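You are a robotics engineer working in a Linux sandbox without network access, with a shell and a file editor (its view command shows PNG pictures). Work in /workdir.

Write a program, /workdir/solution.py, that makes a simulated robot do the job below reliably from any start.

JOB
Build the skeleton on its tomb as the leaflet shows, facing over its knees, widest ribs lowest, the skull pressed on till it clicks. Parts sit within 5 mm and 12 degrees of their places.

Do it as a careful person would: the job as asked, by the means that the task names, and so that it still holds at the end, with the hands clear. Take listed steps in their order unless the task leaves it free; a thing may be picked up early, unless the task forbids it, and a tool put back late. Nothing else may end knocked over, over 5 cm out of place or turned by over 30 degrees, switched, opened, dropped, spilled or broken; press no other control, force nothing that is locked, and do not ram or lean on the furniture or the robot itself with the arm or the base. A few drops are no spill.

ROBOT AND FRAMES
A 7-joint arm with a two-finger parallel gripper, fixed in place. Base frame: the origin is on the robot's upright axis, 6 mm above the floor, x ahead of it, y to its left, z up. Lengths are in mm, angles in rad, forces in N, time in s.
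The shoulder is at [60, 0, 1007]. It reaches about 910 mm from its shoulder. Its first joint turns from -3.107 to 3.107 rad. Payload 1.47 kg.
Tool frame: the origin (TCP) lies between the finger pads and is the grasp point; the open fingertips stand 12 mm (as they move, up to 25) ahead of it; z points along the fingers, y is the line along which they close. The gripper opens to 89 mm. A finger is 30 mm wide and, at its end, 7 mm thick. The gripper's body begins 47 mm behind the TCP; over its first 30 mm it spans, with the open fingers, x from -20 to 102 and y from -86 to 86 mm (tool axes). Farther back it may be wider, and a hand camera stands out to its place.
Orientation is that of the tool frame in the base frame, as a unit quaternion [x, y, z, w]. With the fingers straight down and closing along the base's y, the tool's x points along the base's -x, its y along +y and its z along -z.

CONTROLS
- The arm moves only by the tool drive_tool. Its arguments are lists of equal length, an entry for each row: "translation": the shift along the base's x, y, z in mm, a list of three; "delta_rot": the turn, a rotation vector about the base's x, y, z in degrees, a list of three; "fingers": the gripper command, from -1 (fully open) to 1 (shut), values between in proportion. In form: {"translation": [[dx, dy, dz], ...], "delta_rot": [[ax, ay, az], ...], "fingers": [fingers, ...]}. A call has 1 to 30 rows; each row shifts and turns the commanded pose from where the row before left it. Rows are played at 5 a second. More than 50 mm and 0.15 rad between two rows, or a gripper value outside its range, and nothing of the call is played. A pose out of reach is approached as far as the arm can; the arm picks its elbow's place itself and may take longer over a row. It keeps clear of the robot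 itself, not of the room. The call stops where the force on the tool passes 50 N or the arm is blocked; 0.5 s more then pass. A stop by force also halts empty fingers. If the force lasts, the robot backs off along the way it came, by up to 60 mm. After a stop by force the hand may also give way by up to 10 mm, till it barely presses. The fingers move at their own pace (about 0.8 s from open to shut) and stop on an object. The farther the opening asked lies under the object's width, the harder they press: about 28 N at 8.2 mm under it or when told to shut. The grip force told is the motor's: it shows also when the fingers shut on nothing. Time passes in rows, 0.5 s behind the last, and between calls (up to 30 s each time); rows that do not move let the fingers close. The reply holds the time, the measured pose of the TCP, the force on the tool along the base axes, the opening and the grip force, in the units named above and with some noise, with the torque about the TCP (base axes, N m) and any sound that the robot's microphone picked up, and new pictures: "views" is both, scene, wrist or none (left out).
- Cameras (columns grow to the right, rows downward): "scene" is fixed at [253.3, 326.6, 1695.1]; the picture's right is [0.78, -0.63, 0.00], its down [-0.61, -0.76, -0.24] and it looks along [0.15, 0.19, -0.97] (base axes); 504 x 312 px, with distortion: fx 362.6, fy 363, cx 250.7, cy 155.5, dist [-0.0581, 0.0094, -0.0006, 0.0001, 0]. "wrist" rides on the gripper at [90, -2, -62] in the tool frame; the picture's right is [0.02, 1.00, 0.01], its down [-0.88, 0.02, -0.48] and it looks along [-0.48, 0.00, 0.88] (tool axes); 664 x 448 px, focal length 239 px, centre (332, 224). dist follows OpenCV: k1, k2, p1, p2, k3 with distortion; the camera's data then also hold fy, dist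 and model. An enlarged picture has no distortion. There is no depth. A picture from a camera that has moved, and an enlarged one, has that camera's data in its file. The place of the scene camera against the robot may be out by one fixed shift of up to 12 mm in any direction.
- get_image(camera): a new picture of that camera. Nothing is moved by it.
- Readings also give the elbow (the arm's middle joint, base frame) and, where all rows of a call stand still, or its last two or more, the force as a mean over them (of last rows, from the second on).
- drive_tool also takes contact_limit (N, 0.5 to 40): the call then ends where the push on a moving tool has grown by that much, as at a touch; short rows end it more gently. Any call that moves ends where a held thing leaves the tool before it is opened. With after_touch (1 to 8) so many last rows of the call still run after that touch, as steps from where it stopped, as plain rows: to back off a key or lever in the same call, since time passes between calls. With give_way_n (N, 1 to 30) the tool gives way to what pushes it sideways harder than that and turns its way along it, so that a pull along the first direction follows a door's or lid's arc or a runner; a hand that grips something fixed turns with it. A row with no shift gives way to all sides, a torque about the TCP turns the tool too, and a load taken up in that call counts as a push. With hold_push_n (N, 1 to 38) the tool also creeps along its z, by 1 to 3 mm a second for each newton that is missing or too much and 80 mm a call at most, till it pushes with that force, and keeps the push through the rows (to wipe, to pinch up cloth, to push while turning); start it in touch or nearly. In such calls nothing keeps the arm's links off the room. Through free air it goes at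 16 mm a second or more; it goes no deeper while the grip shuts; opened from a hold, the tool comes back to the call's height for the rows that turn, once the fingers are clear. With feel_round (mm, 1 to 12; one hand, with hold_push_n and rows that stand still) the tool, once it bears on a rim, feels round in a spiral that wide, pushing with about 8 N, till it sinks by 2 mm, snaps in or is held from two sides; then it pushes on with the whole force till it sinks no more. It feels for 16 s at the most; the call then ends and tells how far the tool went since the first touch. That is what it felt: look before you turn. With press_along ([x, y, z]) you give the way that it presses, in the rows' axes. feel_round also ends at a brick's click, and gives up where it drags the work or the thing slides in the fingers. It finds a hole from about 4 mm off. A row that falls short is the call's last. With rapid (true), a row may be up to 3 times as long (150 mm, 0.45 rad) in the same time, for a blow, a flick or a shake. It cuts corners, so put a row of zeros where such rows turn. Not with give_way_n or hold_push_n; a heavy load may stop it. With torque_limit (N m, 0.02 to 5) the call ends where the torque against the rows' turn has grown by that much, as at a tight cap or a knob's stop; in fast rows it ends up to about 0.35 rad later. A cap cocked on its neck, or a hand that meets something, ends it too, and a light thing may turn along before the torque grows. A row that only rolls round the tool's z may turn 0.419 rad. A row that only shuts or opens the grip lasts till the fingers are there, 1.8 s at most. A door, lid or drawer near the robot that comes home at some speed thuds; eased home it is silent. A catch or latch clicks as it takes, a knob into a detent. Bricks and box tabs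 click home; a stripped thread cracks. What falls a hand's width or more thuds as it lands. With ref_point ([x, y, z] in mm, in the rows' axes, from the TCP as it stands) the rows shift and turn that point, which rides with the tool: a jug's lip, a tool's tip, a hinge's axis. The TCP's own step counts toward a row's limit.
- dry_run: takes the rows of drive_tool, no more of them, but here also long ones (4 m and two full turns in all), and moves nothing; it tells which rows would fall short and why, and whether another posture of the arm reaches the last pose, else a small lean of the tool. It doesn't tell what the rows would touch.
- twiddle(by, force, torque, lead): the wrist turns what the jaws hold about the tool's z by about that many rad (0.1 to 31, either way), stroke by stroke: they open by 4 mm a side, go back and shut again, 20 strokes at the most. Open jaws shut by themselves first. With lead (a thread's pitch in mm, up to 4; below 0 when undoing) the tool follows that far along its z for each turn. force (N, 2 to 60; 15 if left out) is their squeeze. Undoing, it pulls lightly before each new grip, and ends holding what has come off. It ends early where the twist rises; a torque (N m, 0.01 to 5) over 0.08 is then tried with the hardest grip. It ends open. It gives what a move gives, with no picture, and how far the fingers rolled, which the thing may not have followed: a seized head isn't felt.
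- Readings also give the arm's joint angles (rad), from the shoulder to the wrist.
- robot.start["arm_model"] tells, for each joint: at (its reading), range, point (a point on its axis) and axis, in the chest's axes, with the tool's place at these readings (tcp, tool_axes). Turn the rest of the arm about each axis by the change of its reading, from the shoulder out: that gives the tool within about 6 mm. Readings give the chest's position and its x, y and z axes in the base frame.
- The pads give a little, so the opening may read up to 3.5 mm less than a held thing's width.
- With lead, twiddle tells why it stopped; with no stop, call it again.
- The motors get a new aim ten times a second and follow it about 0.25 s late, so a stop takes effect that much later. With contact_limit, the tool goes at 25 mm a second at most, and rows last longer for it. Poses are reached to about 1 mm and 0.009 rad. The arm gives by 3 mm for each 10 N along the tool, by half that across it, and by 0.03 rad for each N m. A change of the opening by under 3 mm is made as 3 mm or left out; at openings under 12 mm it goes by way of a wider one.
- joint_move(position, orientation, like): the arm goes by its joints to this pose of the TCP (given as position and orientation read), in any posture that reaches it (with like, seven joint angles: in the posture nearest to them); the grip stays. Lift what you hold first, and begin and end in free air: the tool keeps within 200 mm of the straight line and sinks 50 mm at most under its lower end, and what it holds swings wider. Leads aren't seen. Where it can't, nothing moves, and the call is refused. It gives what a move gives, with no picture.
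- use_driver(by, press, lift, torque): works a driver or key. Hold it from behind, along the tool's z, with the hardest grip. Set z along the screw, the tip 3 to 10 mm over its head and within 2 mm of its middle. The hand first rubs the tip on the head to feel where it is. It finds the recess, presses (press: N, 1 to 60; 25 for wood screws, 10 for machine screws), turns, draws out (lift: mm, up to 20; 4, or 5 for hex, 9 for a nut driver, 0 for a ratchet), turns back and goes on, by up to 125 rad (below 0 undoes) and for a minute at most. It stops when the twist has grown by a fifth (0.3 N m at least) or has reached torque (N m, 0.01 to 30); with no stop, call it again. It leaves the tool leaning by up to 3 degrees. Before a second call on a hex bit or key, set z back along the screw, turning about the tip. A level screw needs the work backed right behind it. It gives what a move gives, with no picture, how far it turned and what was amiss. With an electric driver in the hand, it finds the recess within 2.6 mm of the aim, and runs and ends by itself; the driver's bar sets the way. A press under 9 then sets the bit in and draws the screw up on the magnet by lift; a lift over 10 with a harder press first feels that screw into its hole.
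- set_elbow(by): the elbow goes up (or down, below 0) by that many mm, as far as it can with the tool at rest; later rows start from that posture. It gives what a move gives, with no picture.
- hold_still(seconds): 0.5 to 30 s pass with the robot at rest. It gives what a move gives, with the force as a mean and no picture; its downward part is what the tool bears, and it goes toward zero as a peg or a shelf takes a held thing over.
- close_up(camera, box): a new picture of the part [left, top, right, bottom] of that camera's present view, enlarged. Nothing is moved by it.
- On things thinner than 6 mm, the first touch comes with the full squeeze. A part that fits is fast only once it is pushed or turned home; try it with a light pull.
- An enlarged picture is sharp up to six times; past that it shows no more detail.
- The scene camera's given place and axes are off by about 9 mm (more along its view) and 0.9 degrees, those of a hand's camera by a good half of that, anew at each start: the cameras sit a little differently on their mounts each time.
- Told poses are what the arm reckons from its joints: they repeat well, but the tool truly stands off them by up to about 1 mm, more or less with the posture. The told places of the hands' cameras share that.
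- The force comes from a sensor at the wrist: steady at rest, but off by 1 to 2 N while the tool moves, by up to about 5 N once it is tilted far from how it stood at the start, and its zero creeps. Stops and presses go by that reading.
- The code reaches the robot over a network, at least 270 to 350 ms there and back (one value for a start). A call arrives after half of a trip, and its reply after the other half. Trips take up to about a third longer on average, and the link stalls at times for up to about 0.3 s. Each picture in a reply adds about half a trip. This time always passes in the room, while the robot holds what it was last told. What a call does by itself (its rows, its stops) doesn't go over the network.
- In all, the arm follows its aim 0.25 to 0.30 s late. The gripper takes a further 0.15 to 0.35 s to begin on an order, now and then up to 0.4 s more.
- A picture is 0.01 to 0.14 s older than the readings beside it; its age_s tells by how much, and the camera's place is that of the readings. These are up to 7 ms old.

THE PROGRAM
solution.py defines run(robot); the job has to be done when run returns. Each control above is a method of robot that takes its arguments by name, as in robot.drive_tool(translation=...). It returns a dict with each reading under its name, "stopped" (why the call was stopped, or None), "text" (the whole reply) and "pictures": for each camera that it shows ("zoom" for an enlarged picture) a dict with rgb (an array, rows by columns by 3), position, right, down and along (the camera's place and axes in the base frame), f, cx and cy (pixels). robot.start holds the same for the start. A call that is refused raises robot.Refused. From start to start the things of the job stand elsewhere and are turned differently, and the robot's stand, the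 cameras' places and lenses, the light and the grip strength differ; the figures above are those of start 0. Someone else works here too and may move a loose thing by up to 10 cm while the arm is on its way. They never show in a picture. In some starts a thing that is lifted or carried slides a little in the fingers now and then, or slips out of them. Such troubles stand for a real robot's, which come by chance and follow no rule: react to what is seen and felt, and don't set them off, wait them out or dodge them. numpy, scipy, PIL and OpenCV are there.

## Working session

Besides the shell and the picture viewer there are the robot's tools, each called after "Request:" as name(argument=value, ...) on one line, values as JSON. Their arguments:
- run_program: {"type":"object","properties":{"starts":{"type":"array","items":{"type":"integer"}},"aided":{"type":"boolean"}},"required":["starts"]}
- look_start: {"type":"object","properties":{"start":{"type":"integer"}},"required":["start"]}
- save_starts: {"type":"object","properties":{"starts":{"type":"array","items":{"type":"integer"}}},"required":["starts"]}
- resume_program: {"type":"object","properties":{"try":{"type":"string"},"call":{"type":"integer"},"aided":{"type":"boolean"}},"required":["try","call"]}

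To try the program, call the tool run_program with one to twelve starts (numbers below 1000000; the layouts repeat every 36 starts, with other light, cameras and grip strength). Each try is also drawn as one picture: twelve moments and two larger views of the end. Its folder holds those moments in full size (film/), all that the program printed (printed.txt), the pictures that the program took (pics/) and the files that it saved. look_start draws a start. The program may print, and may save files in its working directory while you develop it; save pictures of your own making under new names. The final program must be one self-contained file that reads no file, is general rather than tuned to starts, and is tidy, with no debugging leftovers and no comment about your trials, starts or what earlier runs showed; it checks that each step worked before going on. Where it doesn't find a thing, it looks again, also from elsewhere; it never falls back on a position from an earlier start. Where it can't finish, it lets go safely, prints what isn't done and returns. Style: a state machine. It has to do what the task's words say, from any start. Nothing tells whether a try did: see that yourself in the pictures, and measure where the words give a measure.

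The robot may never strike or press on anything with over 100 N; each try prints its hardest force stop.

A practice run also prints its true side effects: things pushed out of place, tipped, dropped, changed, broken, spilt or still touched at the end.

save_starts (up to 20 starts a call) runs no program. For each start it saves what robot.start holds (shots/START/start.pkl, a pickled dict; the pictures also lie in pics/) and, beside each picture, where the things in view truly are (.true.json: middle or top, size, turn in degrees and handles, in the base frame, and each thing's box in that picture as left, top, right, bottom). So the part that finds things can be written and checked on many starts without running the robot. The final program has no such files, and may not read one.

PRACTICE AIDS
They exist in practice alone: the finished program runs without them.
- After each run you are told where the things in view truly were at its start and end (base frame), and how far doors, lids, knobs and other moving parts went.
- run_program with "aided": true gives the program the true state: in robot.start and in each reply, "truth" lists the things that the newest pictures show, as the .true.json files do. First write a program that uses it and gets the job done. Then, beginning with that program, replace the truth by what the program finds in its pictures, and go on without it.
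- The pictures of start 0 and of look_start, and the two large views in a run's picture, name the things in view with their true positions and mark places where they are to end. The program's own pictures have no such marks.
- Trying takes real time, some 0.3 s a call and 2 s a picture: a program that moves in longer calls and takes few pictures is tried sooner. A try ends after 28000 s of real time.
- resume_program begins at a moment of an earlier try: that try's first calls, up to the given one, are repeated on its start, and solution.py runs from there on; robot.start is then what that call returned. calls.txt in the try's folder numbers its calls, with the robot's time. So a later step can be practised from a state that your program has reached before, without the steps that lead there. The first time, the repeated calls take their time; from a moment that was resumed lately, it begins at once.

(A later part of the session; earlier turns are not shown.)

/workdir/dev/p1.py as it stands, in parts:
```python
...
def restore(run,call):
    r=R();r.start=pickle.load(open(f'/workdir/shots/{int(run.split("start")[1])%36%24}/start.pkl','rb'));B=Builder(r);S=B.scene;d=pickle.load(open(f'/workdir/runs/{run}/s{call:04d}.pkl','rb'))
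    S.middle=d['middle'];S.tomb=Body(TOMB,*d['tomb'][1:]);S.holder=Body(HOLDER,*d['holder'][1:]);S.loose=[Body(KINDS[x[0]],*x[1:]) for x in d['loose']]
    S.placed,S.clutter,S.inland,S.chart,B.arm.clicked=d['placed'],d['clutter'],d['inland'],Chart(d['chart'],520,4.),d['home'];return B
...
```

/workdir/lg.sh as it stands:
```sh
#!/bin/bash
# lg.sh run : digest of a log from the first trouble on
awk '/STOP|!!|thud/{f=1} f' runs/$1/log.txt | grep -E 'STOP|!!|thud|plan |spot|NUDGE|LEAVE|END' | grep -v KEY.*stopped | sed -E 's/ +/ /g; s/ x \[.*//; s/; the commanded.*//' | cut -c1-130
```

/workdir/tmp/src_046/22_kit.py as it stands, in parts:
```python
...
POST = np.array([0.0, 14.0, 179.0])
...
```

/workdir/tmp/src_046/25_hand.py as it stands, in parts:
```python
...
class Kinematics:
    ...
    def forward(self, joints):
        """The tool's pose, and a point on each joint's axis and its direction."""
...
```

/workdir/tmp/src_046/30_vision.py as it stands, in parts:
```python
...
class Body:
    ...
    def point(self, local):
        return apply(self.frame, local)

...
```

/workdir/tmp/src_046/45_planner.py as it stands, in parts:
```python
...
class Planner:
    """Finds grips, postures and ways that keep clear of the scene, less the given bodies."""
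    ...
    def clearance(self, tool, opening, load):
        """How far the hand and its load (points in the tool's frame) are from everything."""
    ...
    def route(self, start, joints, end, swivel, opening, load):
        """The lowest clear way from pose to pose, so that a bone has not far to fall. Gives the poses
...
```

View /workdir/runs/047_start26/film.png

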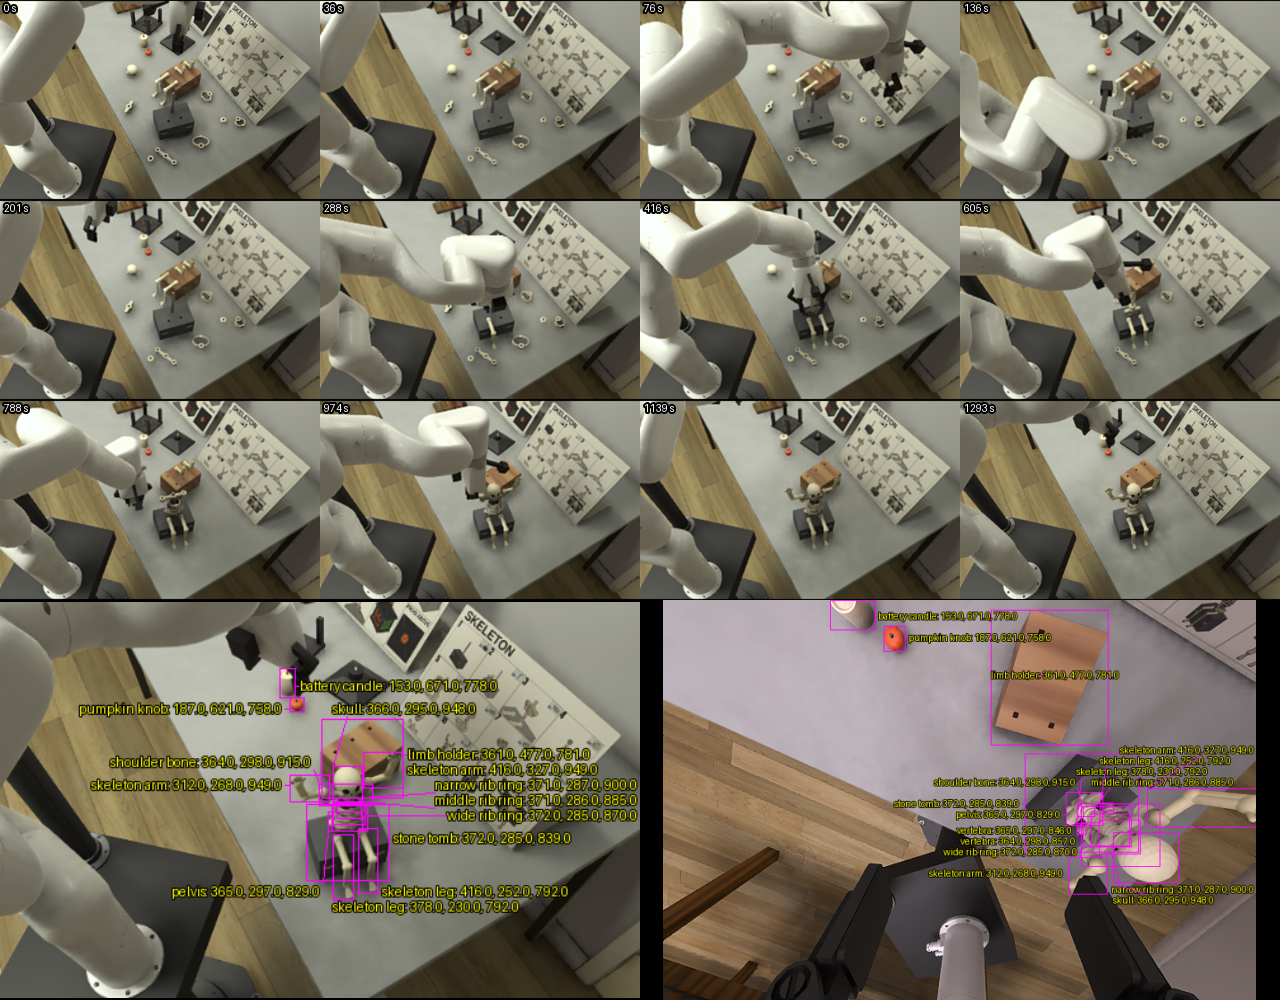

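```bash
cd /workdir && ./mk.sh dev/dbg.py && cat dev/dbg.py && cat src/25_hand.py
```

```text
# ======== debug hooks
import pickle as _pk, time as _tm
np.set_printoptions(precision=1,suppress=True,linewidth=200)
_LOG=open('log.txt','w');_N=[0];_T=[0.];_S=[''];_C=[0]
def _p(*a): print(*a,file=_LOG,flush=True)
def _draw(view,b,others):
    im=view.rgb[:,:,::-1].copy()
    s=outline(b,view,None if others is None else view.depths(others))
    if len(s.pixels):
        o,t=find_edges(view,s,6);ok=(t*(np.abs(o)<(0.7+0.2*view.f/s.depth)[:,None])).max(1)
        for p,g in zip(s.pixels,ok): cv2.circle(im,tuple(np.round(p*8).astype(int)),7,(0,200,0) if g>.5 else (0,0,255),-1,cv2.LINE_AA,3)
    return im
_fit=fit
def fit(body,views,spread,reach,others=None,axes=np.eye(3),pivot=None):
    import sys
    r=_fit(body,views,spread,reach,others,axes,pivot);who=sys._getframe(1).f_code.co_name
    if who not in('recognise','find_box'):
        nm=getattr(body.shape,'name','tomb' if body.shape is TOMB else 'holder');_N[0]+=1
        _p(f'   fit#{_N[0]} {who} {nm} {r.score:.2f} d',np.round((r.position-body.position)@axes,2),'r',rotation_between(body.pose,r.pose)@axes,f's {r.scale:.4f}' if spread[6] else '')
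        cv2.imwrite(f'f{_N[0]:03d}.jpg',np.hstack([cv2.resize(_draw(v,r,others),(664,448)) for v in views[:3]]))
        _pk.dump(dict(who=who,name=nm,pose=body.pose,scale=body.scale,out=r.pose,score=r.score,spread=spread,reach=reach,others=None if others is None else others.astype(np.float32),axes=axes,pivot=pivot,
            views=[dict(jpg=cv2.imencode('.jpg',v.rgb,[1,97])[1],f=v.f,cx=v.centre[0]+.5,cy=v.centre[1]+.5,camera=v.camera,tool=v.tool,opening=v.opening) for v in views]),open(f'f{_N[0]:03d}.pkl','wb'))
    return r
_idf=Surveyor.identify
def _identify(self,spot,fallen):
    b=_idf(self,spot,fallen);_p('   spot',spot,b.shape.name,f'{b.score:.2f}',b.position,f'yaw {yaw_of(b.pose):.0f} lean {lean_of(b.pose):.0f}');return b
Surveyor.identify=_identify
def _wrap(name):
    f=getattr(Builder,name)
    def g(self):
        _p(f'[{_T[0]:.0f}s c{_C[0]}] {name.upper()} step {self.step}');t=_tm.process_time()
        try: r=f(self)
        except Exception as e: _p('  !!',repr(e));raise
        finally:
            if _tm.process_time()-t>4: _p(f'   cpu {_tm.process_time()-t:.1f}')
        if name=='choose' and r is State.APPROACH:
            p=self.plan;_p(f'   plan {p.bone.shape.name} w {p.grip.width:.1f} mid',p.grip.middle,f'lean {lean_of(p.bone.pose@p.grip.tool@DOWN):.0f}/{lean_of(p.goal.pose@p.grip.tool@DOWN):.0f} sw {p.pick_swivel}/{p.place_swivel} aside {p.aside:.0f} to {p.goal.step} cost {p.cost:.2f} x',p.grip.tool[:3,0])
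        return r
    setattr(Builder,name,g)
for _s in State:
    if _s is not State.DONE: _wrap(_s.name.lower())
_drv=Arm.drive
def _drive(self,*t,**k):
    ok=_drv(self,*t,**k)
    if not ok or not t or any(o in k for o in('contact_limit','hold_push_n')):
        _p('   drive',ok,'err',(self.tool-(t[-1] if t else self.aim))[:3,3],'F',self.force,f'op {self.opening}')
    return ok
Arm.drive=_drive
class _Spy:
    def __init__(s,r): s._r=r;s.start=r.start;s.Refused=r.Refused
    def __getattr__(s,n):
        f=getattr(s._r,n)
        def g(**k):
            r=f(**k);_C[0]+=1;_T[0]=r.get('time',_T[0])
            if r['stopped'] and "row's line" not in r['stopped']: _p('   STOP',r['stopped'])
            for key in r:
                if key not in('stopped','text','time','position','orientation','force','mean force','wrist_torque','opening','gripper_force','joint angles','elbow','chest position','chest axes','pictures','truth','taken') and 'joints allow' not in key and 'of its own' not in key: _p(f'   KEY c{_C[0]}',key,':',r[key])
            return r
        return g
_lr=Surveyor.look_round
def _look_round(self):
    V=_lr(self);_pk.dump(dict(views=[dict(jpg=cv2.imencode('.png',v.rgb)[1],f=v.f,cx=v.centre[0]+.5,cy=v.centre[1]+.5,camera=v.camera,tool=v.tool,opening=v.opening) for v in V]),open(f'round{self.rounds}.pkl','wb'));return V
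Surveyor.look_round=_look_round
_run=run
def run(robot):
    try: _run(_Spy(robot))
    finally: _p(f'END {_T[0]:.0f}s calls {_C[0]} cpu {_tm.process_time():.0f}')
_trv=Arm.travel
def _travel(self,target,*a,**k):
    j0=self.joints.copy();p0=self.tool[:3,3].copy()
    try: _trv(self,target,*a,**k)
    finally:
        with np.printoptions(precision=2):
            _p('     travel',p0.round(),'->',target[:3,3].round(),f'lean {lean_of(target@DOWN):.0f}',a,'want',self.model.solve(target,*a[:1]),'got',self.joints,f'c{_C[0]}')
Arm.travel=_travel
_ch=Builder.choose
def _choose(self):
    S=self.scene;b=lambda x:(getattr(x.shape,'name',''),x.pose,x.scale)
    _pk.dump(dict(middle=S.middle,tomb=b(S.tomb),holder=b(S.holder),loose=[b(x) for x in S.loose],placed=S.placed,clutter=S.clutter.astype(np.float32),chart=S.chart.middle,inland=S.inland.astype(np.float32),home=self.arm.clicked),open(f's{_C[0]:04d}.pkl','wb'))
    return _ch(self)
Builder.choose=_choose
_rt=Planner.route
def _route(self,*a):
    r=_rt(self,*a)
    if r[-1]: _p('   TIGHT route')
    return r
Planner.route=_route
# ---------------------------------------------------------------- the gripper and the arm

def tip_reach(opening):
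    """How far the fingertips stand ahead of the TCP; they swing on 55 mm links."""
    return np.sqrt(55.0 ** 2 - (opening / 2 - 9.0) ** 2) - 30.0


def finger_boxes(opening):
    """Boxes (low corner, high corner; tool frame) round the fingers and their links."""
    half, tip = opening / 2, tip_reach(opening)
    boxes = [((-15.5, half, tip - 41), (15.5, half + 7, tip)),
             ((-9, half + 7, tip - 48), (9, half + 14, tip - 8)),
             ((-16, half + 4, tip - 56), (16, half + 22, tip - 39)),
             ((-16, half + 4, tip - 68), (16, half + 33, tip - 50)),
             ((-16, min(half + 6, 14 + half / 3), -95), (16, max(half + 45, 60), tip - 62))]
    boxes += [((a[0], -b[1], a[2]), (b[0], -a[1], b[2])) for a, b in boxes]
    return np.array(boxes, float)


def body_boxes(lens):
    """Boxes round the gripper's body, the wrist, and the camera whose lens is at the given place."""
    x, y, z = lens
    return np.array([((-26, -42, -75), (26, 42, -47)), ((-32, -52, -105), (32, 52, -70)),
                     ((-38, -52, -155), (38, 52, -105)), ((-46, -46, -300), (46, 46, -150)),
                     ((-58, -17, -122), (-30, 17, -82)),
                     ((x - 18, y - 14, z - 42), (x + 18, y + 14, z - 3)),
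                     ((55, min(y, 0) - 7, z - 56), (x, max(y, 0) + 7, z - 22)),
                     ((30, min(y, 0) - 7, -135), (60, max(y, 0) + 7, -98))], float)


def gap_to_boxes(points, boxes):
    """The least distance from points to boxes, up to 25; below zero if a point lies inside one."""
    low, high = boxes[:, 0].min(0) - 25, boxes[:, 1].max(0) + 25
    for axis in (1, 0, 2):
        points = points[(points[:, axis] > low[axis]) & (points[:, axis] < high[axis])]
    if not len(points):
        return 25.0
    middle, half = boxes.mean(1).astype(np.float32), np.ptp(boxes, axis=1).astype(np.float32) / 2
    beyond = np.abs(points.T.astype(np.float32)[:, None] - middle.T[..., None]) - half.T[..., None]
    deepest = beyond.max(0).min()
    return float(deepest if deepest < 0 else min(25.0, np.sqrt((np.maximum(beyond, 0) ** 2).sum(0).min())))


def lowest_corner(tool, boxes):
    return tool[2, 3] + (boxes * tool[2, :3]).min(1).sum(1).min()


class Kinematics:
    """The arm's joints, from the model that the robot tells at the start."""

    def __init__(self, start):
        model = start["arm_model"]
        chest = pose(start["chest position"], np.array(start["chest axes"]).T)
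        self.zero = np.array(model["at"])
        self.low, self.high = np.array(model["range"]).T
        self.points = apply(chest, model["point"])
        self.axes = unit(np.array(model["axis"]) @ chest[:3, :3].T)
        self.crosses = np.array([np.cross(np.eye(3), axis) for axis in self.axes])
        self.tool = chest @ pose(model["tcp"], Rotation.from_matrix(np.array(model["tool_axes"]).T).as_matrix())
        self.shoulder = self.points[1]

    def bearing(self, point):
        return bearing_of(point - self.shoulder)

    def reach(self, points):
        return norm((points - self.shoulder)[..., :2], axis=-1)

    def forward(self, joints):
        """The tool's pose, and a point on each joint's axis and its direction."""
        angles = (joints - self.zero)[:, None, None]
        turns = np.eye(3) + np.sin(angles) * self.crosses + (1 - np.cos(angles)) * (self.crosses @ self.crosses)
        rotation, offset, points, axes = np.eye(3), np.zeros(3), [], []
        for point, axis, joint in zip(self.points, self.axes, turns):
            points.append(rotation @ point + offset)
            axes.append(rotation @ axis)
            rotation = rotation @ joint
            offset = points[-1] - rotation @ point
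        return pose(offset, rotation) @ self.tool, np.array(points), np.array(axes)

    def follow(self, tool, joints):
        """The joint angles for a pose that are near the given ones and have the same third, or None."""
        joints, free = np.array(joints), [0, 1, 3, 4, 5, 6]
        joints[3] = max(joints[3], 0.7)
        for _ in range(25):
            now, points, axes = self.forward(joints)
            error = np.r_[(tool[:3, 3] - now[:3, 3]) / 300, np.radians(rotation_between(now, tool))]
            if np.abs(error).max() < 1e-3:
                return joints if joints[3] > 0.55 else None
            slopes = np.c_[np.cross(axes, now[:3, 3] - points) / 300, axes][free]
            step = np.linalg.solve(slopes @ slopes.T + 1e-3 * np.eye(6), slopes @ error)
            joints[free] += step * min(1.0, 0.5 / np.abs(step).max())
        return None

    def solve(self, tool, swivel=0.0, leeway=0.08):
        """The joint angles for a pose with the third joint at swivel (rad), or None. They keep a leeway (rad)
        to the ends of their ranges, the elbow bent, and the hand off the robot's stand."""
        wrist = apply(tool, (0, 0, -247))
        bearing, (x, y, z) = self.bearing(wrist), (self.shoulder - wrist) @ tool[:3, :3]
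        if np.hypot(np.hypot(x, y) - 76, z) > 647 or self.reach(wrist) < 190 or self.reach(tool[:3, 3]) < 240:
            return None
        roll = wrap(bearing - np.degrees(np.arctan2(tool[0, 1], -tool[1, 1])))
        joints = self.follow(tool, (np.radians(bearing) - 0.6 * swivel, 0.3 + 0.6 * abs(swivel), swivel,
                                    1.5, -0.8 * swivel, 1.3, np.radians(roll)))
        if joints is None or max(abs(joints[0]), np.radians(abs(bearing))) > 1.85 or joints[3] < 0.62:
            return None
        joints[6] = np.radians(wrap(np.degrees(joints[6])))
        return joints if min((joints - self.low).min(), (self.high - joints).min()) > leeway else None


def hand_pose(position, camera_side, tilt=0.0):
    """The tool pointing down, its camera toward a heading and then raised by a tilt."""
    return standing(position, camera_side) @ turn("y", -tilt) @ turn("x", 180)
```

Request:
run_program(starts=[26,25,34,33], aided=true)

```text
start 26: the program ran to its end; ended at 2306 s after 1206 calls; force stops 1, the hardest at 153 N; side effects: none; picture: runs/048_start26/film.png
truly, at the start (base frame, mm): stone tomb middle [372.0, 284.0, 839.0], turned 30.0 degrees; pelvis middle [191.0, 319.0, 755.0], turned 79.0 degrees; vertebra middle [553.0, 349.0, 750.0], turned 92.0 degrees; vertebra middle [325.0, 138.0, 750.0], turned -165.0 degrees; wide rib ring middle [484.0, 238.0, 751.0], turned -169.0 degrees; middle rib ring middle [476.0, 444.0, 751.0], turned -48.0 degrees; narrow rib ring middle [614.0, 354.0, 751.0], turned 41.0 degrees; shoulder bone middle [374.0, 158.0, 751.0], turned 154.0 degrees; skeleton leg middle [291.0, 428.0, 791.0], turned -37.0 degrees; skeleton arm middle [357.0, 481.0, 846.0], turned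 -37.0 degrees; skeleton leg middle [331.0, 397.0, 792.0], turned -37.0 degrees; skeleton arm middle [386.0, 518.0, 846.0], turned -37.0 degrees; skull middle [152.0, 493.0, 768.0], turned -100.0 degrees; limb holder middle [360.0, 478.0, 781.0], turned -37.0 degrees; skeleton leaflet middle [606.0, 563.0, 867.0], turned -47.0 degrees; pumpkin knob middle [187.0, 621.0, 758.0], turned 117.0 degrees
truly, at the end (base frame, mm): stone tomb middle [372.0, 286.0, 839.0], turned 32.0 degrees; pelvis middle [364.0, 299.0, 829.0], turned 32.0 degrees; vertebra middle [364.0, 299.0, 857.0], turned 123.0 degrees; vertebra middle [364.0, 299.0, 846.0], turned 31.0 degrees; wide rib ring middle [372.0, 287.0, 870.0], turned 33.0 degrees; middle rib ring middle [372.0, 288.0, 885.0], turned 33.0 degrees; narrow rib ring middle [370.0, 289.0, 900.0], turned 32.0 degrees; shoulder bone middle [364.0, 299.0, 915.0], turned 32.0 degrees; skeleton leg middle [380.0, 232.0, 792.0], turned 32.0 degrees; skeleton arm middle [414.0, 331.0, 949.0], turned 32.0 degrees; skeleton leg middle [417.0, 256.0, 792.0], turned 32.0 degrees; skeleton arm middle [313.0, 267.0, 949.0], turned -148.0 degrees; skull middle [366.0, 296.0, 948.0], turned 34.0 degrees; limb holder middle [361.0, 477.0, 781.0], turned -37.0 degrees; pumpkin knob middle [187.0, 621.0, 758.0], turned 117.0 degrees; battery candle middle [153.0, 671.0, 778.0], turned 179.0 degrees
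APPROACH: the hand was stopped on its way
GRIP: the fingers did not close on the vertebra
ADAPT: the middle rib ring has slid too far in the fingers
CHOOSE: no middle rib ring is found
CARRY: the bone has slipped out
CHOOSE: no narrow rib ring is found
CARRY: the bone has slipped out
All bones are on the tomb and the skull has clicked.

start 25: the program ran to its end; ended at 1298 s after 650 calls; force stops 0; side effects: none; picture: runs/048_start25/film.png
truly, at the start (base frame, mm): stone tomb middle [505.0, 499.0, 826.0], turned -159.0 degrees; pelvis middle [535.0, 262.0, 746.0], turned 84.0 degrees; vertebra middle [433.0, 408.0, 742.0], turned 162.0 degrees; vertebra middle [224.0, 425.0, 742.0], turned -108.0 degrees; wide rib ring middle [333.0, 459.0, 743.0], turned -117.0 degrees; middle rib ring middle [425.0, 320.0, 743.0], turned -119.0 degrees; narrow rib ring middle [496.0, 383.0, 743.0], turned 37.0 degrees; shoulder bone middle [647.0, 419.0, 743.0], turned -57.0 degrees; skeleton leg middle [220.0, 547.0, 781.0], turned -69.0 degrees; skeleton arm middle [300.0, 557.0, 833.0], turned -69.0 degrees; skeleton leg middle [238.0, 502.0, 781.0], turned -69.0 degrees; skeleton arm middle [341.0, 573.0, 833.0], turned -69.0 degrees; skull middle [288.0, 352.0, 760.0], turned 4.0 degrees
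truly, at the end (base frame, mm): stone tomb middle [505.0, 499.0, 826.0], turned -159.0 degrees; pelvis middle [510.0, 486.0, 817.0], turned -160.0 degrees; vertebra middle [510.0, 486.0, 832.0], turned 111.0 degrees; wide rib ring middle [505.0, 499.0, 856.0], turned -160.0 degrees; middle rib ring middle [506.0, 497.0, 870.0], turned -160.0 degrees; narrow rib ring middle [506.0, 496.0, 884.0], turned -160.0 degrees; shoulder bone middle [510.0, 485.0, 898.0], turned 21.0 degrees; skeleton leg middle [469.0, 536.0, 781.0], turned -159.0 degrees; skeleton arm middle [563.0, 505.0, 930.0], turned 21.0 degrees; skeleton leg middle [508.0, 550.0, 781.0], turned -159.0 degrees; skeleton arm middle [457.0, 465.0, 930.0], turned -159.0 degrees; skull middle [509.0, 488.0, 929.0], turned -160.0 degrees; limb holder middle [302.0, 553.0, 772.0], turned -68.0 degrees; pumpkin knob middle [276.0, 729.0, 750.0], turned 153.0 degrees; battery candle middle [234.0, 788.0, 771.0], turned 148.0 degrees; lantern roof middle [400.0, 824.0, 766.0], turned -58.0 degrees
ADAPT: the leg has slid too far in the fingers
All bones are on the tomb and the skull has clicked.

start 34: the program ran to its end; ended at 871 s after 444 calls; force stops 0; side effects: none; picture: runs/048_start34/film.png
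truly, at the start (base frame, mm): stone tomb middle [289.0, 450.0, 831.0], turned -51.0 degrees; pelvis middle [397.0, 396.0, 754.0], turned 78.0 degrees; vertebra middle [463.0, 380.0, 749.0], turned 83.0 degrees; vertebra middle [211.0, 323.0, 749.0], turned 97.0 degrees; wide rib ring middle [384.0, 200.0, 751.0], turned -134.0 degrees; middle rib ring middle [266.0, 353.0, 751.0], turned 74.0 degrees; narrow rib ring middle [377.0, 563.0, 751.0], turned 176.0 degrees; shoulder bone middle [412.0, 276.0, 750.0], turned 141.0 degrees; skeleton leg middle [162.0, 538.0, 788.0], turned -48.0 degrees; skeleton arm middle [231.0, 573.0, 837.0], turned -48.0 degrees; skeleton leg middle [193.0, 503.0, 788.0], turned -48.0 degrees; skeleton arm middle [263.0, 602.0, 837.0], turned -48.0 degrees; skull middle [137.0, 621.0, 767.0], turned 175.0 degrees; limb holder middle [233.0, 570.0, 778.0], turned -48.0 degrees; skeleton leaflet middle [541.0, 686.0, 877.0], turned -52.0 degrees
truly, at the end (base frame, mm): stone tomb middle [289.0, 450.0, 831.0], turned -51.0 degrees; pelvis middle [299.0, 459.0, 822.0], turned 129.0 degrees; vertebra middle [299.0, 459.0, 837.0], turned 39.0 degrees; vertebra middle [299.0, 458.0, 848.0], turned 39.0 degrees; wide rib ring middle [288.0, 450.0, 860.0], turned -51.0 degrees; middle rib ring middle [289.0, 451.0, 874.0], turned -51.0 degrees; narrow rib ring middle [291.0, 452.0, 887.0], turned -51.0 degrees; shoulder bone middle [300.0, 459.0, 901.0], turned 129.0 degrees; skeleton leg middle [266.0, 405.0, 788.0], turned -51.0 degrees; skeleton arm middle [265.0, 501.0, 932.0], turned 129.0 degrees; skeleton leg middle [240.0, 437.0, 788.0], turned -51.0 degrees; skeleton arm middle [334.0, 416.0, 932.0], turned -51.0 degrees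; skull middle [297.0, 457.0, 931.0], turned -51.0 degrees; limb holder middle [232.0, 570.0, 778.0], turned -48.0 degrees; pumpkin knob middle [138.0, 689.0, 758.0], turned 89.0 degrees; battery candle middle [99.0, 761.0, 778.0], turned 121.0 degrees
All bones are on the tomb and the skull has clicked.

start 33: the program ran to its end; ended at 897 s after 440 calls; force stops 0; side effects: none; picture: runs/048_start33/film.png
truly, at the start (base frame, mm): stone tomb middle [470.0, 407.0, 839.0], turned 149.0 degrees; pelvis middle [453.0, 277.0, 759.0], turned 30.0 degrees; vertebra middle [273.0, 534.0, 755.0], turned -23.0 degrees; vertebra middle [510.0, 177.0, 755.0], turned -123.0 degrees; wide rib ring middle [509.0, 528.0, 756.0], turned -84.0 degrees; middle rib ring middle [584.0, 332.0, 756.0], turned -103.0 degrees; narrow rib ring middle [620.0, 267.0, 756.0], turned 136.0 degrees; shoulder bone middle [713.0, 369.0, 756.0], turned 78.0 degrees; skeleton leg middle [354.0, 565.0, 794.0], turned -29.0 degrees; skeleton arm middle [410.0, 623.0, 845.0], turned -29.0 degrees; skeleton leg middle [396.0, 542.0, 794.0], turned -29.0 degrees; skeleton arm middle [431.0, 661.0, 845.0], turned -29.0 degrees; skull middle [585.0, 472.0, 772.0], turned -54.0 degrees; limb holder middle [413.0, 620.0, 784.0], turned -29.0 degrees; pumpkin knob middle [356.0, 711.0, 763.0], turned 121.0 degrees
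truly, at the end (base frame, mm): stone tomb middle [470.0, 407.0, 839.0], turned 150.0 degrees; pelvis middle [463.0, 394.0, 830.0], turned -30.0 degrees; vertebra middle [463.0, 394.0, 856.0], turned 59.0 degrees; vertebra middle [463.0, 394.0, 845.0], turned 59.0 degrees; wide rib ring middle [470.0, 407.0, 868.0], turned 150.0 degrees; middle rib ring middle [470.0, 405.0, 882.0], turned 150.0 degrees; narrow rib ring middle [469.0, 404.0, 896.0], turned 150.0 degrees; shoulder bone middle [463.0, 394.0, 910.0], turned 149.0 degrees; skeleton leg middle [512.0, 437.0, 794.0], turned 150.0 degrees; skeleton arm middle [415.0, 422.0, 942.0], turned 149.0 degrees; skeleton leg middle [476.0, 458.0, 794.0], turned 150.0 degrees; skeleton arm middle [511.0, 365.0, 942.0], turned -31.0 degrees; skull middle [465.0, 397.0, 941.0], turned 149.0 degrees; limb holder middle [412.0, 621.0, 784.0], turned -30.0 degrees; pumpkin knob middle [356.0, 711.0, 763.0], turned 121.0 degrees; battery candle middle [312.0, 765.0, 782.0], turned 152.0 degrees
All bones are on the tomb and the skull has clicked.
```

```bash
cd /workdir; grep -v 'fit#' runs/048_start26/log.txt | awk '/CHOOSE/{f=1} f' | head -14 | cut -c1-330; sed -n 50,66p runs/048_start26/calls.txt | tr '\n' ';'; ls runs/048_start26/film; ./lg.sh 048_start26 | grep -v spot | head -50
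```

```text
[138s c82] CHOOSE step 0
   cpu 7.4
   plan leg w 12.2 mid [ 0.   0.  18.5] lean 2/5 sw 0.0/0.0 aside 0 to 0 cost 3.94 x [-0.   1.  -0.1]
[138s c82] APPROACH step 0
   STOP the force on the tool passed its limit at 153 N (the readings are from after the stop); the commanded pose is now the measured one
   KEY c84 stops so far : 1, the hardest at 153 N
     travel [ 339.   96. 1040.] -> [339. 404. 899.] lean 2 (0.0,) want [0.97 0.17 0.   2.03 0.   0.97 0.05] got [ 0.62 -0.03  0.08  2.12  0.12  1.1  -0.43] c84
  !! Setback('the hand was stopped on its way')
[153s c84] RECOVER step 0
   KEY c85 stops so far : 1, the hardest at 153 N
   drive True err [ 0.3 -0.5  0. ] F [ 3.1 -1.7 -1.9] op 23.6
   KEY c86 stops so far : 1, the hardest at 153 N
   drive True err [1.4 0.7 0.5] F [ 2.8 -1.   0.3] op 35.6
   KEY c87 stops so far : 1, the hardest at 153 N
50 80.2 s close_up;51 82.3 s drive_tool;52 85.1 s joint_move;53 87.5 s drive_tool;54 87.9 s close_up;55 90.9 s drive_tool;56 92.8 s joint_move;57 94.4 s drive_tool;58 94.8 s close_up;59 96.0 s drive_tool;60 98.3 s joint_move;61 100.0 s drive_tool;62 100.3 s close_up;63 106.9 s drive_tool;64 109.3 s joint_move;65 110.9 s drive_tool;66 111.3 s close_up;00_0s.png
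01_49s.png
02_114s.png
03_189s.png
04_303s.png
05_502s.png
06_770s.png
07_949s.png
08_1174s.png
09_1446s.png
10_1886s.png
11_2306s.png
 STOP the force on the tool passed its limit at 153 N (the readings are from after the stop)
 !! Setback('the hand was stopped on its way')
 plan leg w 12.2 mid [-5. 0. 18.9] lean 13/10 sw 0.0/0.0 aside 15 to 1 cost 4.18
 plan leg w 12.2 mid [ 0. 0. 18.5] lean 2/5 sw 0.0/0.0 aside 0 to 0 cost 2.67
 plan pelvis w 59.5 mid [ 0. 0. 12.6] lean 35/35 sw 0.0/0.0 aside 25 to 2 cost 2.94
 plan vertebra w 22.0 mid [ 0. 0. 18.] lean 5/5 sw 0.0/0.0 aside 15 to 3 cost 3.24
 !! Setback('the fingers did not close on the vertebra')
 plan vertebra w 21.5 mid [ 0. 0. 18.] lean 5/5 sw 0.0/0.0 aside 15 to 3 cost 3.24
 plan vertebra w 22.0 mid [ 0. 0. 18.4] lean 5/5 sw 0.0/0.0 aside 15 to 4 cost 3.10
 plan wide rib ring w 49.5 mid [-5. 0. 16.9] lean 15/15 sw 0.7/0.0 aside 42 to 5 cost 3.74
 plan middle rib ring w 46.3 mid [ 0. 0. 16.2] lean 5/5 sw 0.0/0.0 aside 33 to 6 cost 2.29
 !! Setback('the middle rib ring has slid too far in the fingers')
 !! Setback('no middle rib ring is found')
 plan middle rib ring w 50.9 mid [ 0. 0. 15.6] lean 4/5 sw 0.0/0.0 aside 16 to 6 cost 2.00
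 plan narrow rib ring w 39.8 mid [ 0. 0. 16.9] lean 5/5 sw 0.0/0.0 aside 16 to 7 cost 1.99
 STOP stopped in row 10: the held thing left the tool
 KEY c630 heard : thud
 !! Setback('the bone has slipped out')
 !! Setback('no narrow rib ring is found')
 plan narrow rib ring w 39.8 mid [-9. 0. 18.7] lean 35/55 sw 0.0/0.0 aside 48 to 7 cost 2.84
 STOP stopped in row 4: the held thing left the tool
 KEY c969 heard : thud
 !! Setback('the bone has slipped out')
 plan narrow rib ring w 43.1 mid [ 0. 0. 16.6] lean 5/5 sw 0.0/0.0 aside 26 to 7 cost 2.29
 plan shoulder bone w 18.7 mid [-9. 0. 20.1] lean 25/25 sw 0.0/0.0 aside 50 to 8 cost 2.41
 plan skull w 42.6 mid [0. 0. 9.6] lean 0/0 sw 0.0/0.0 aside 30 to 9 cost 0.69
 plan arm w 10.8 mid [ 0. 0. 13.9] lean 12/10 sw 0.0/1.1 aside 15 to 10 cost 2.56
 plan arm w 10.8 mid [ 0. 0. 10.9] lean 3/1 sw 0.0/0.0 aside 15 to 11 cost 0.70
END 2306s calls 1202 cpu 344
```

```bash
cd /workdir/dev && grep -v 'fit#' ../runs/048_start26/log.txt | grep travel | awk '/c84/{exit} {l=$0} END{print l}'; cat > q10.py <<'E'
from p1 import *
B=restore('048_start26',82);S=B.scene;M=B.arm.model
import re
L=[l for l in open('../runs/048_start26/log.txt') if 'travel' in l];i=[k for k,l in enumerate(L) if l.strip().endswith('c84')][0]
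g=lambda l,w:np.array(re.search(w+r' \[(.*?)\]',l)[1].split(),float)
j0,j1,js=g(L[i-1],'got'),g(L[i],'want'),g(L[i],'got')
a,b=M.forward(j0)[0],M.forward(j1)[0];P=Planner(B.arm,S)
print('post top',S.tomb.point(POST),'stopped at',M.forward(js)[0][:3,3])
up,tools,steps,down,tight=P.route(a,j0,b,0.,88.9,())
print('tight',tight)
for t in tools[::2]: print(t[:3,3].round(),[round(P.clearance(t,o,()),1) for o in (88.9,56,23)])
E
python3 q10.py; cat ../src/60_survey.py
```

```text
     travel [ 519.  318. 1040.] -> [ 339.   96. 1040.] lean 30 () want [-0.07 -0.63  0.    2.45  0.52  1.45 -1.87] got [-0.09 -0.63  0.02  2.45  0.53  1.46 -1.88] c79
post top [365.78 295.39 933.61] stopped at [385.39 303.01 949.73]
tight False
[ 338.  100. 1041.] [22.5, 22.5, 22.5]
[ 345.  109. 1035.] [22.5, 22.5, 22.5]
[ 353.  120. 1028.] [22.5, 22.5, 22.5]
[ 360.  133. 1022.] [22.5, 22.5, 22.5]
[ 366.  146. 1015.] [22.5, 22.5, 22.5]
[ 372.  161. 1007.] [22.5, 22.5, 22.5]
[ 377.  178. 1000.] [22.5, 22.5, 22.5]
[381. 196. 991.] [22.5, 22.5, 22.5]
[384. 216. 983.] [22.5, 22.5, 22.5]
[385. 237. 974.] [22.5, 22.5, 22.5]
[385. 259. 965.] [22.5, 17.5, 15.8]
[383. 282. 955.] [22.5, 8.5, -0.9]
[378. 306. 945.] [22.5, 18.7, 2.3]
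[372. 331. 934.] [22.5, 18.0, 12.3]
[363. 356. 923.] [22.5, 22.5, 22.5]
[352. 381. 911.] [22.5, 22.5, 22.5]
[338. 407. 899.] [22.5, 22.5, 22.5]
# ---------------------------------------------------------------- looking round

FOUND = 0.5  # the least score of a thing that counts as seen


class Surveyor:
    """Looks the table over with the hand camera and brings the scene up to date."""

    # Bearing from the table's middle, distance from the shoulder, twist and tilt of the hand.
    ROUND = ((0, 560, 0, 30), (-23, 540, 0, 30), (-15, 400, -80, 10), (3, 420, -120, 0),
             (2, 400, 0, 30), (25, 560, 0, 30), (21, 420, 90, 10), (0, 520, 110, 20))

    def __init__(self, arm, scene):
        self.arm, self.scene = arm, scene
        self.rounds = 0
        self.idle_spots = np.zeros((0, 3))  # where a close look has found no bone

    def survey(self):
        scene = self.scene
        views = self.look_round()
        if scene.tomb is None:
            scene.middle[2] = table_level(views, scene.middle)
        scene.loose = [bone for bone in scene.loose if coverage(bone, views) > 0.5]
        self.find_tomb(views)
        if self.rounds > 1 and scene.step < len(STEPS):
            self.find_in_place(STEPS[scene.step][0])
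        self.find_holder(views)
        scene.chart_table(views)
        for level in (scene.table, scene.table + TOP * scene.scale)[:self.rounds]:
            self.find_bones(views, level, fallen=self.rounds > 1)
        scene.chart_clutter(views)

    def look_round(self):
        """Wide views from all round; each round takes them from somewhat other places."""
        arm, shoulder = self.arm, self.arm.model.shoulder
        middle = arm.model.bearing(self.scene.middle) + (0, 6, -6, 14, -14)[self.rounds % 5]
        arm.set_opening(arm.WIDEST)
        if not self.rounds:
            arm.drive(raised(arm.tool, max(shoulder[2] + 50 - arm.tool[2, 3], 0)))
        pictures, tools = [], []
        for offset, reach, twist, tilt in self.ROUND:
            bearing = np.clip(middle + offset, -98, 98)
            tool = hand_pose(shoulder + reach * heading(bearing) + 35 * UP, bearing + twist, tilt)
            if arm.model.solve(tool) is not None:
                arm.travel(tool)
                pictures.append(arm.robot.get_image(camera="wrist")["pictures"]["wrist"])
                tools.append(arm.tool)
        if not self.rounds:
            arm.calibrate(pictures, tools)
        self.rounds += 1
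        return [arm.view(picture) for picture in pictures]

    def observe(self, points, count, views=(), without=()):
        """Add enlarged views of some points, each from another side, till there are so many."""
        arm, views, middle = self.arm, list(views), (points.min(0) + points.max(0)) / 2
        planner = Planner(arm, self.scene, *without)
        while len(views) < count:
            eye = apply(arm.tool, arm.mount[:3, 3])
            if (views or unit(eye - middle)[2] < 0.88 or eye[2] < middle[2] + 250
                    or not planner.in_view(middle, arm.tool) or planner.hidden(middle, eye, 30)):
                lookout = planner.lookout(middle, [view.eye for view in views])
                if lookout is not None:
                    arm.set_opening(arm.WIDEST)
                    arm.travel(lookout)
            views.append(arm.look(points))
        return views

    def find_again(self, views, known, shape):
        """The pose of the tomb or the holder, taken to be the same way round as it was."""
        box = find_box(shape, views, self.scene.middle, [self.scene.scale], known)
        about = known and abs(wrap(yaw_of(box.pose) - yaw_of(known.pose))) > 90
        return standing((*box.position[:2], self.scene.table), yaw_of(box.pose) + (180 if about else 0))

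    def find_tomb(self, views):
        scene, known = self.scene, self.scene.tomb
        if known:
            tomb = scene.tomb = known.at(self.find_again(views, known, TOMB))
        else:
            tomb = scene.tomb = find_box(TOMB, views, scene.middle, np.arange(0.88, 1.13, 0.04))
        close = self.observe(tomb.skin(), 1 if known else 3, without=(tomb, *scene.placed))
        spread = (3, 3, 0, 0, 0, 2, 0) if known else (3, 3, 3, 0, 0, 2, 0.02)
        scene.tomb = fit(tomb, close, spread, 3.0, scene.points(tomb, clutter=False))
        if scene.tomb.score < FOUND:
            scene.tomb = known
            raise Setback("the tomb is not found")
        scene.middle[2] = scene.tomb.position[2]

    def see_place(self, step, views):
        """The best fit of a step's bone about its place."""
        place, others = self.scene.place(step), self.scene.points(step, clutter=False)
        guesses = [place.at(place.pose @ turn("x", lean) @ turn("z", yaw))
                   for lean in ((0, 4, -4) if place.shape.pegged else (0,)) for yaw in (0, 5, -5)]
        fits = [fit(guess, views, (1, 1, 2, 3, 3, 3, 0), 4.0, others) for guess in guesses]
        return max(fits, key=lambda body: body.score - norm(rotation_between(place.pose, body.pose)) / 120)

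    def find_in_place(self, kind):
        """A bone that has left the fingers may have dropped home. A limb that sits badly is taken anew."""
        scene = self.scene
        for step in scene.open_steps(kind) if kind in scene.missing() else ():
            place = scene.place(step)
            views = self.observe(place.skin(), 3, without=(scene.tomb, *scene.placed))
            seen = self.see_place(step, views)
            if seen.score > FOUND and coverage(seen, views) > 0.6:
                if alike(seen.pose, place.pose, 4.5 if kind.pegged else 6, 11):
                    scene.note_placed(step, seen)
                elif kind.pegged:
                    scene.loose.append(seen)
                return

    def find_holder(self, views):
        scene = self.scene
        holder = scene.holder = Body(HOLDER, self.find_again(views, scene.holder, HOLDER_BLOCK), scene.scale)
        if not {LEG, ARM} & set(scene.missing()):
            return
        close = self.observe(holder.point(box_corners((-50, -100, 0), (50, 100, 120))), 2, without=(holder,))
        for either_way, offset in itertools.product((holder.pose, holder.pose @ turn("z", 180)), HOLDER_SOCKETS):
            mouth = either_way @ pose(offset * scene.scale)
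            guesses = [Body(kind, mouth @ turn("z", yaw), scene.scale)
                       for kind in scene.missing() if kind.pegged for yaw in range(0, 360, 90)]
            if guesses and all(distance(mouth, bone.pose) > 15 for bone in scene.loose):
                limb = max(guesses, key=lambda guess: coverage(guess, close))
                limb = fit(limb, close, (1.5, 1.5, 0.7, 4, 4, 4, 0), 5.0, scene.points(clutter=False))
                if limb.score > FOUND and coverage(limb, close) > 0.6:
                    scene.loose.append(scene.as_gripped(limb))
                    holder.pose = either_way

    def find_bones(self, views, level, fallen):
        scene = self.scene
        chart, promise = scene.promising_spots(views, level)
        promise[(promise < 0.1) | (self.arm.model.reach(chart.grid) > 820)] = 0
        for _ in range(2 * len(scene.missing()) + 3):
            if not scene.missing() or not promise.any():
                return
            spot = chart.peak(promise * np.where(chart.distances(self.idle_spots) < 50, 0.25, 1))
            bone = self.identify(spot, fallen)
            if bone.score > FOUND:
                scene.loose.append(bone)
                promise[chart.distances(bone.skin()) < 14] = 0
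            else:
                promise[chart.distances([spot]) < 30] = 0
                self.idle_spots = np.r_[self.idle_spots, [spot]]

    def identify(self, spot, fallen):
        """The missing bone that is most like what lies at a spot."""
        scene = self.scene
        others = scene.points(clutter=False)
        radius = max(70, *(1.6 * kind.radius for kind in scene.missing())) if fallen else 45
        room = spot + np.c_[circle(8) * radius, np.full(8, 15)]

        def best(kinds, views):
            bones = [recognise(kind, views, spot, scene.scale, tipped, others)
                     for kind in kinds for tipped in {False, fallen}]
            return max(bones, key=lambda bone: bone.score - 0.15 * (bone.shape is VERTEBRA)
                       - 0.06 * (lean_of(bone.pose) > 0.01))

        views = self.observe(room, 3 if fallen else 1)
        bone = best(scene.missing(), views)
        if len(views) == 1 and 0.4 < bone.score < (1.01 if bone.shape is SKULL else 0.7):
            bone = best(scene.missing(), self.observe(room, 3, views))
        return bone
```

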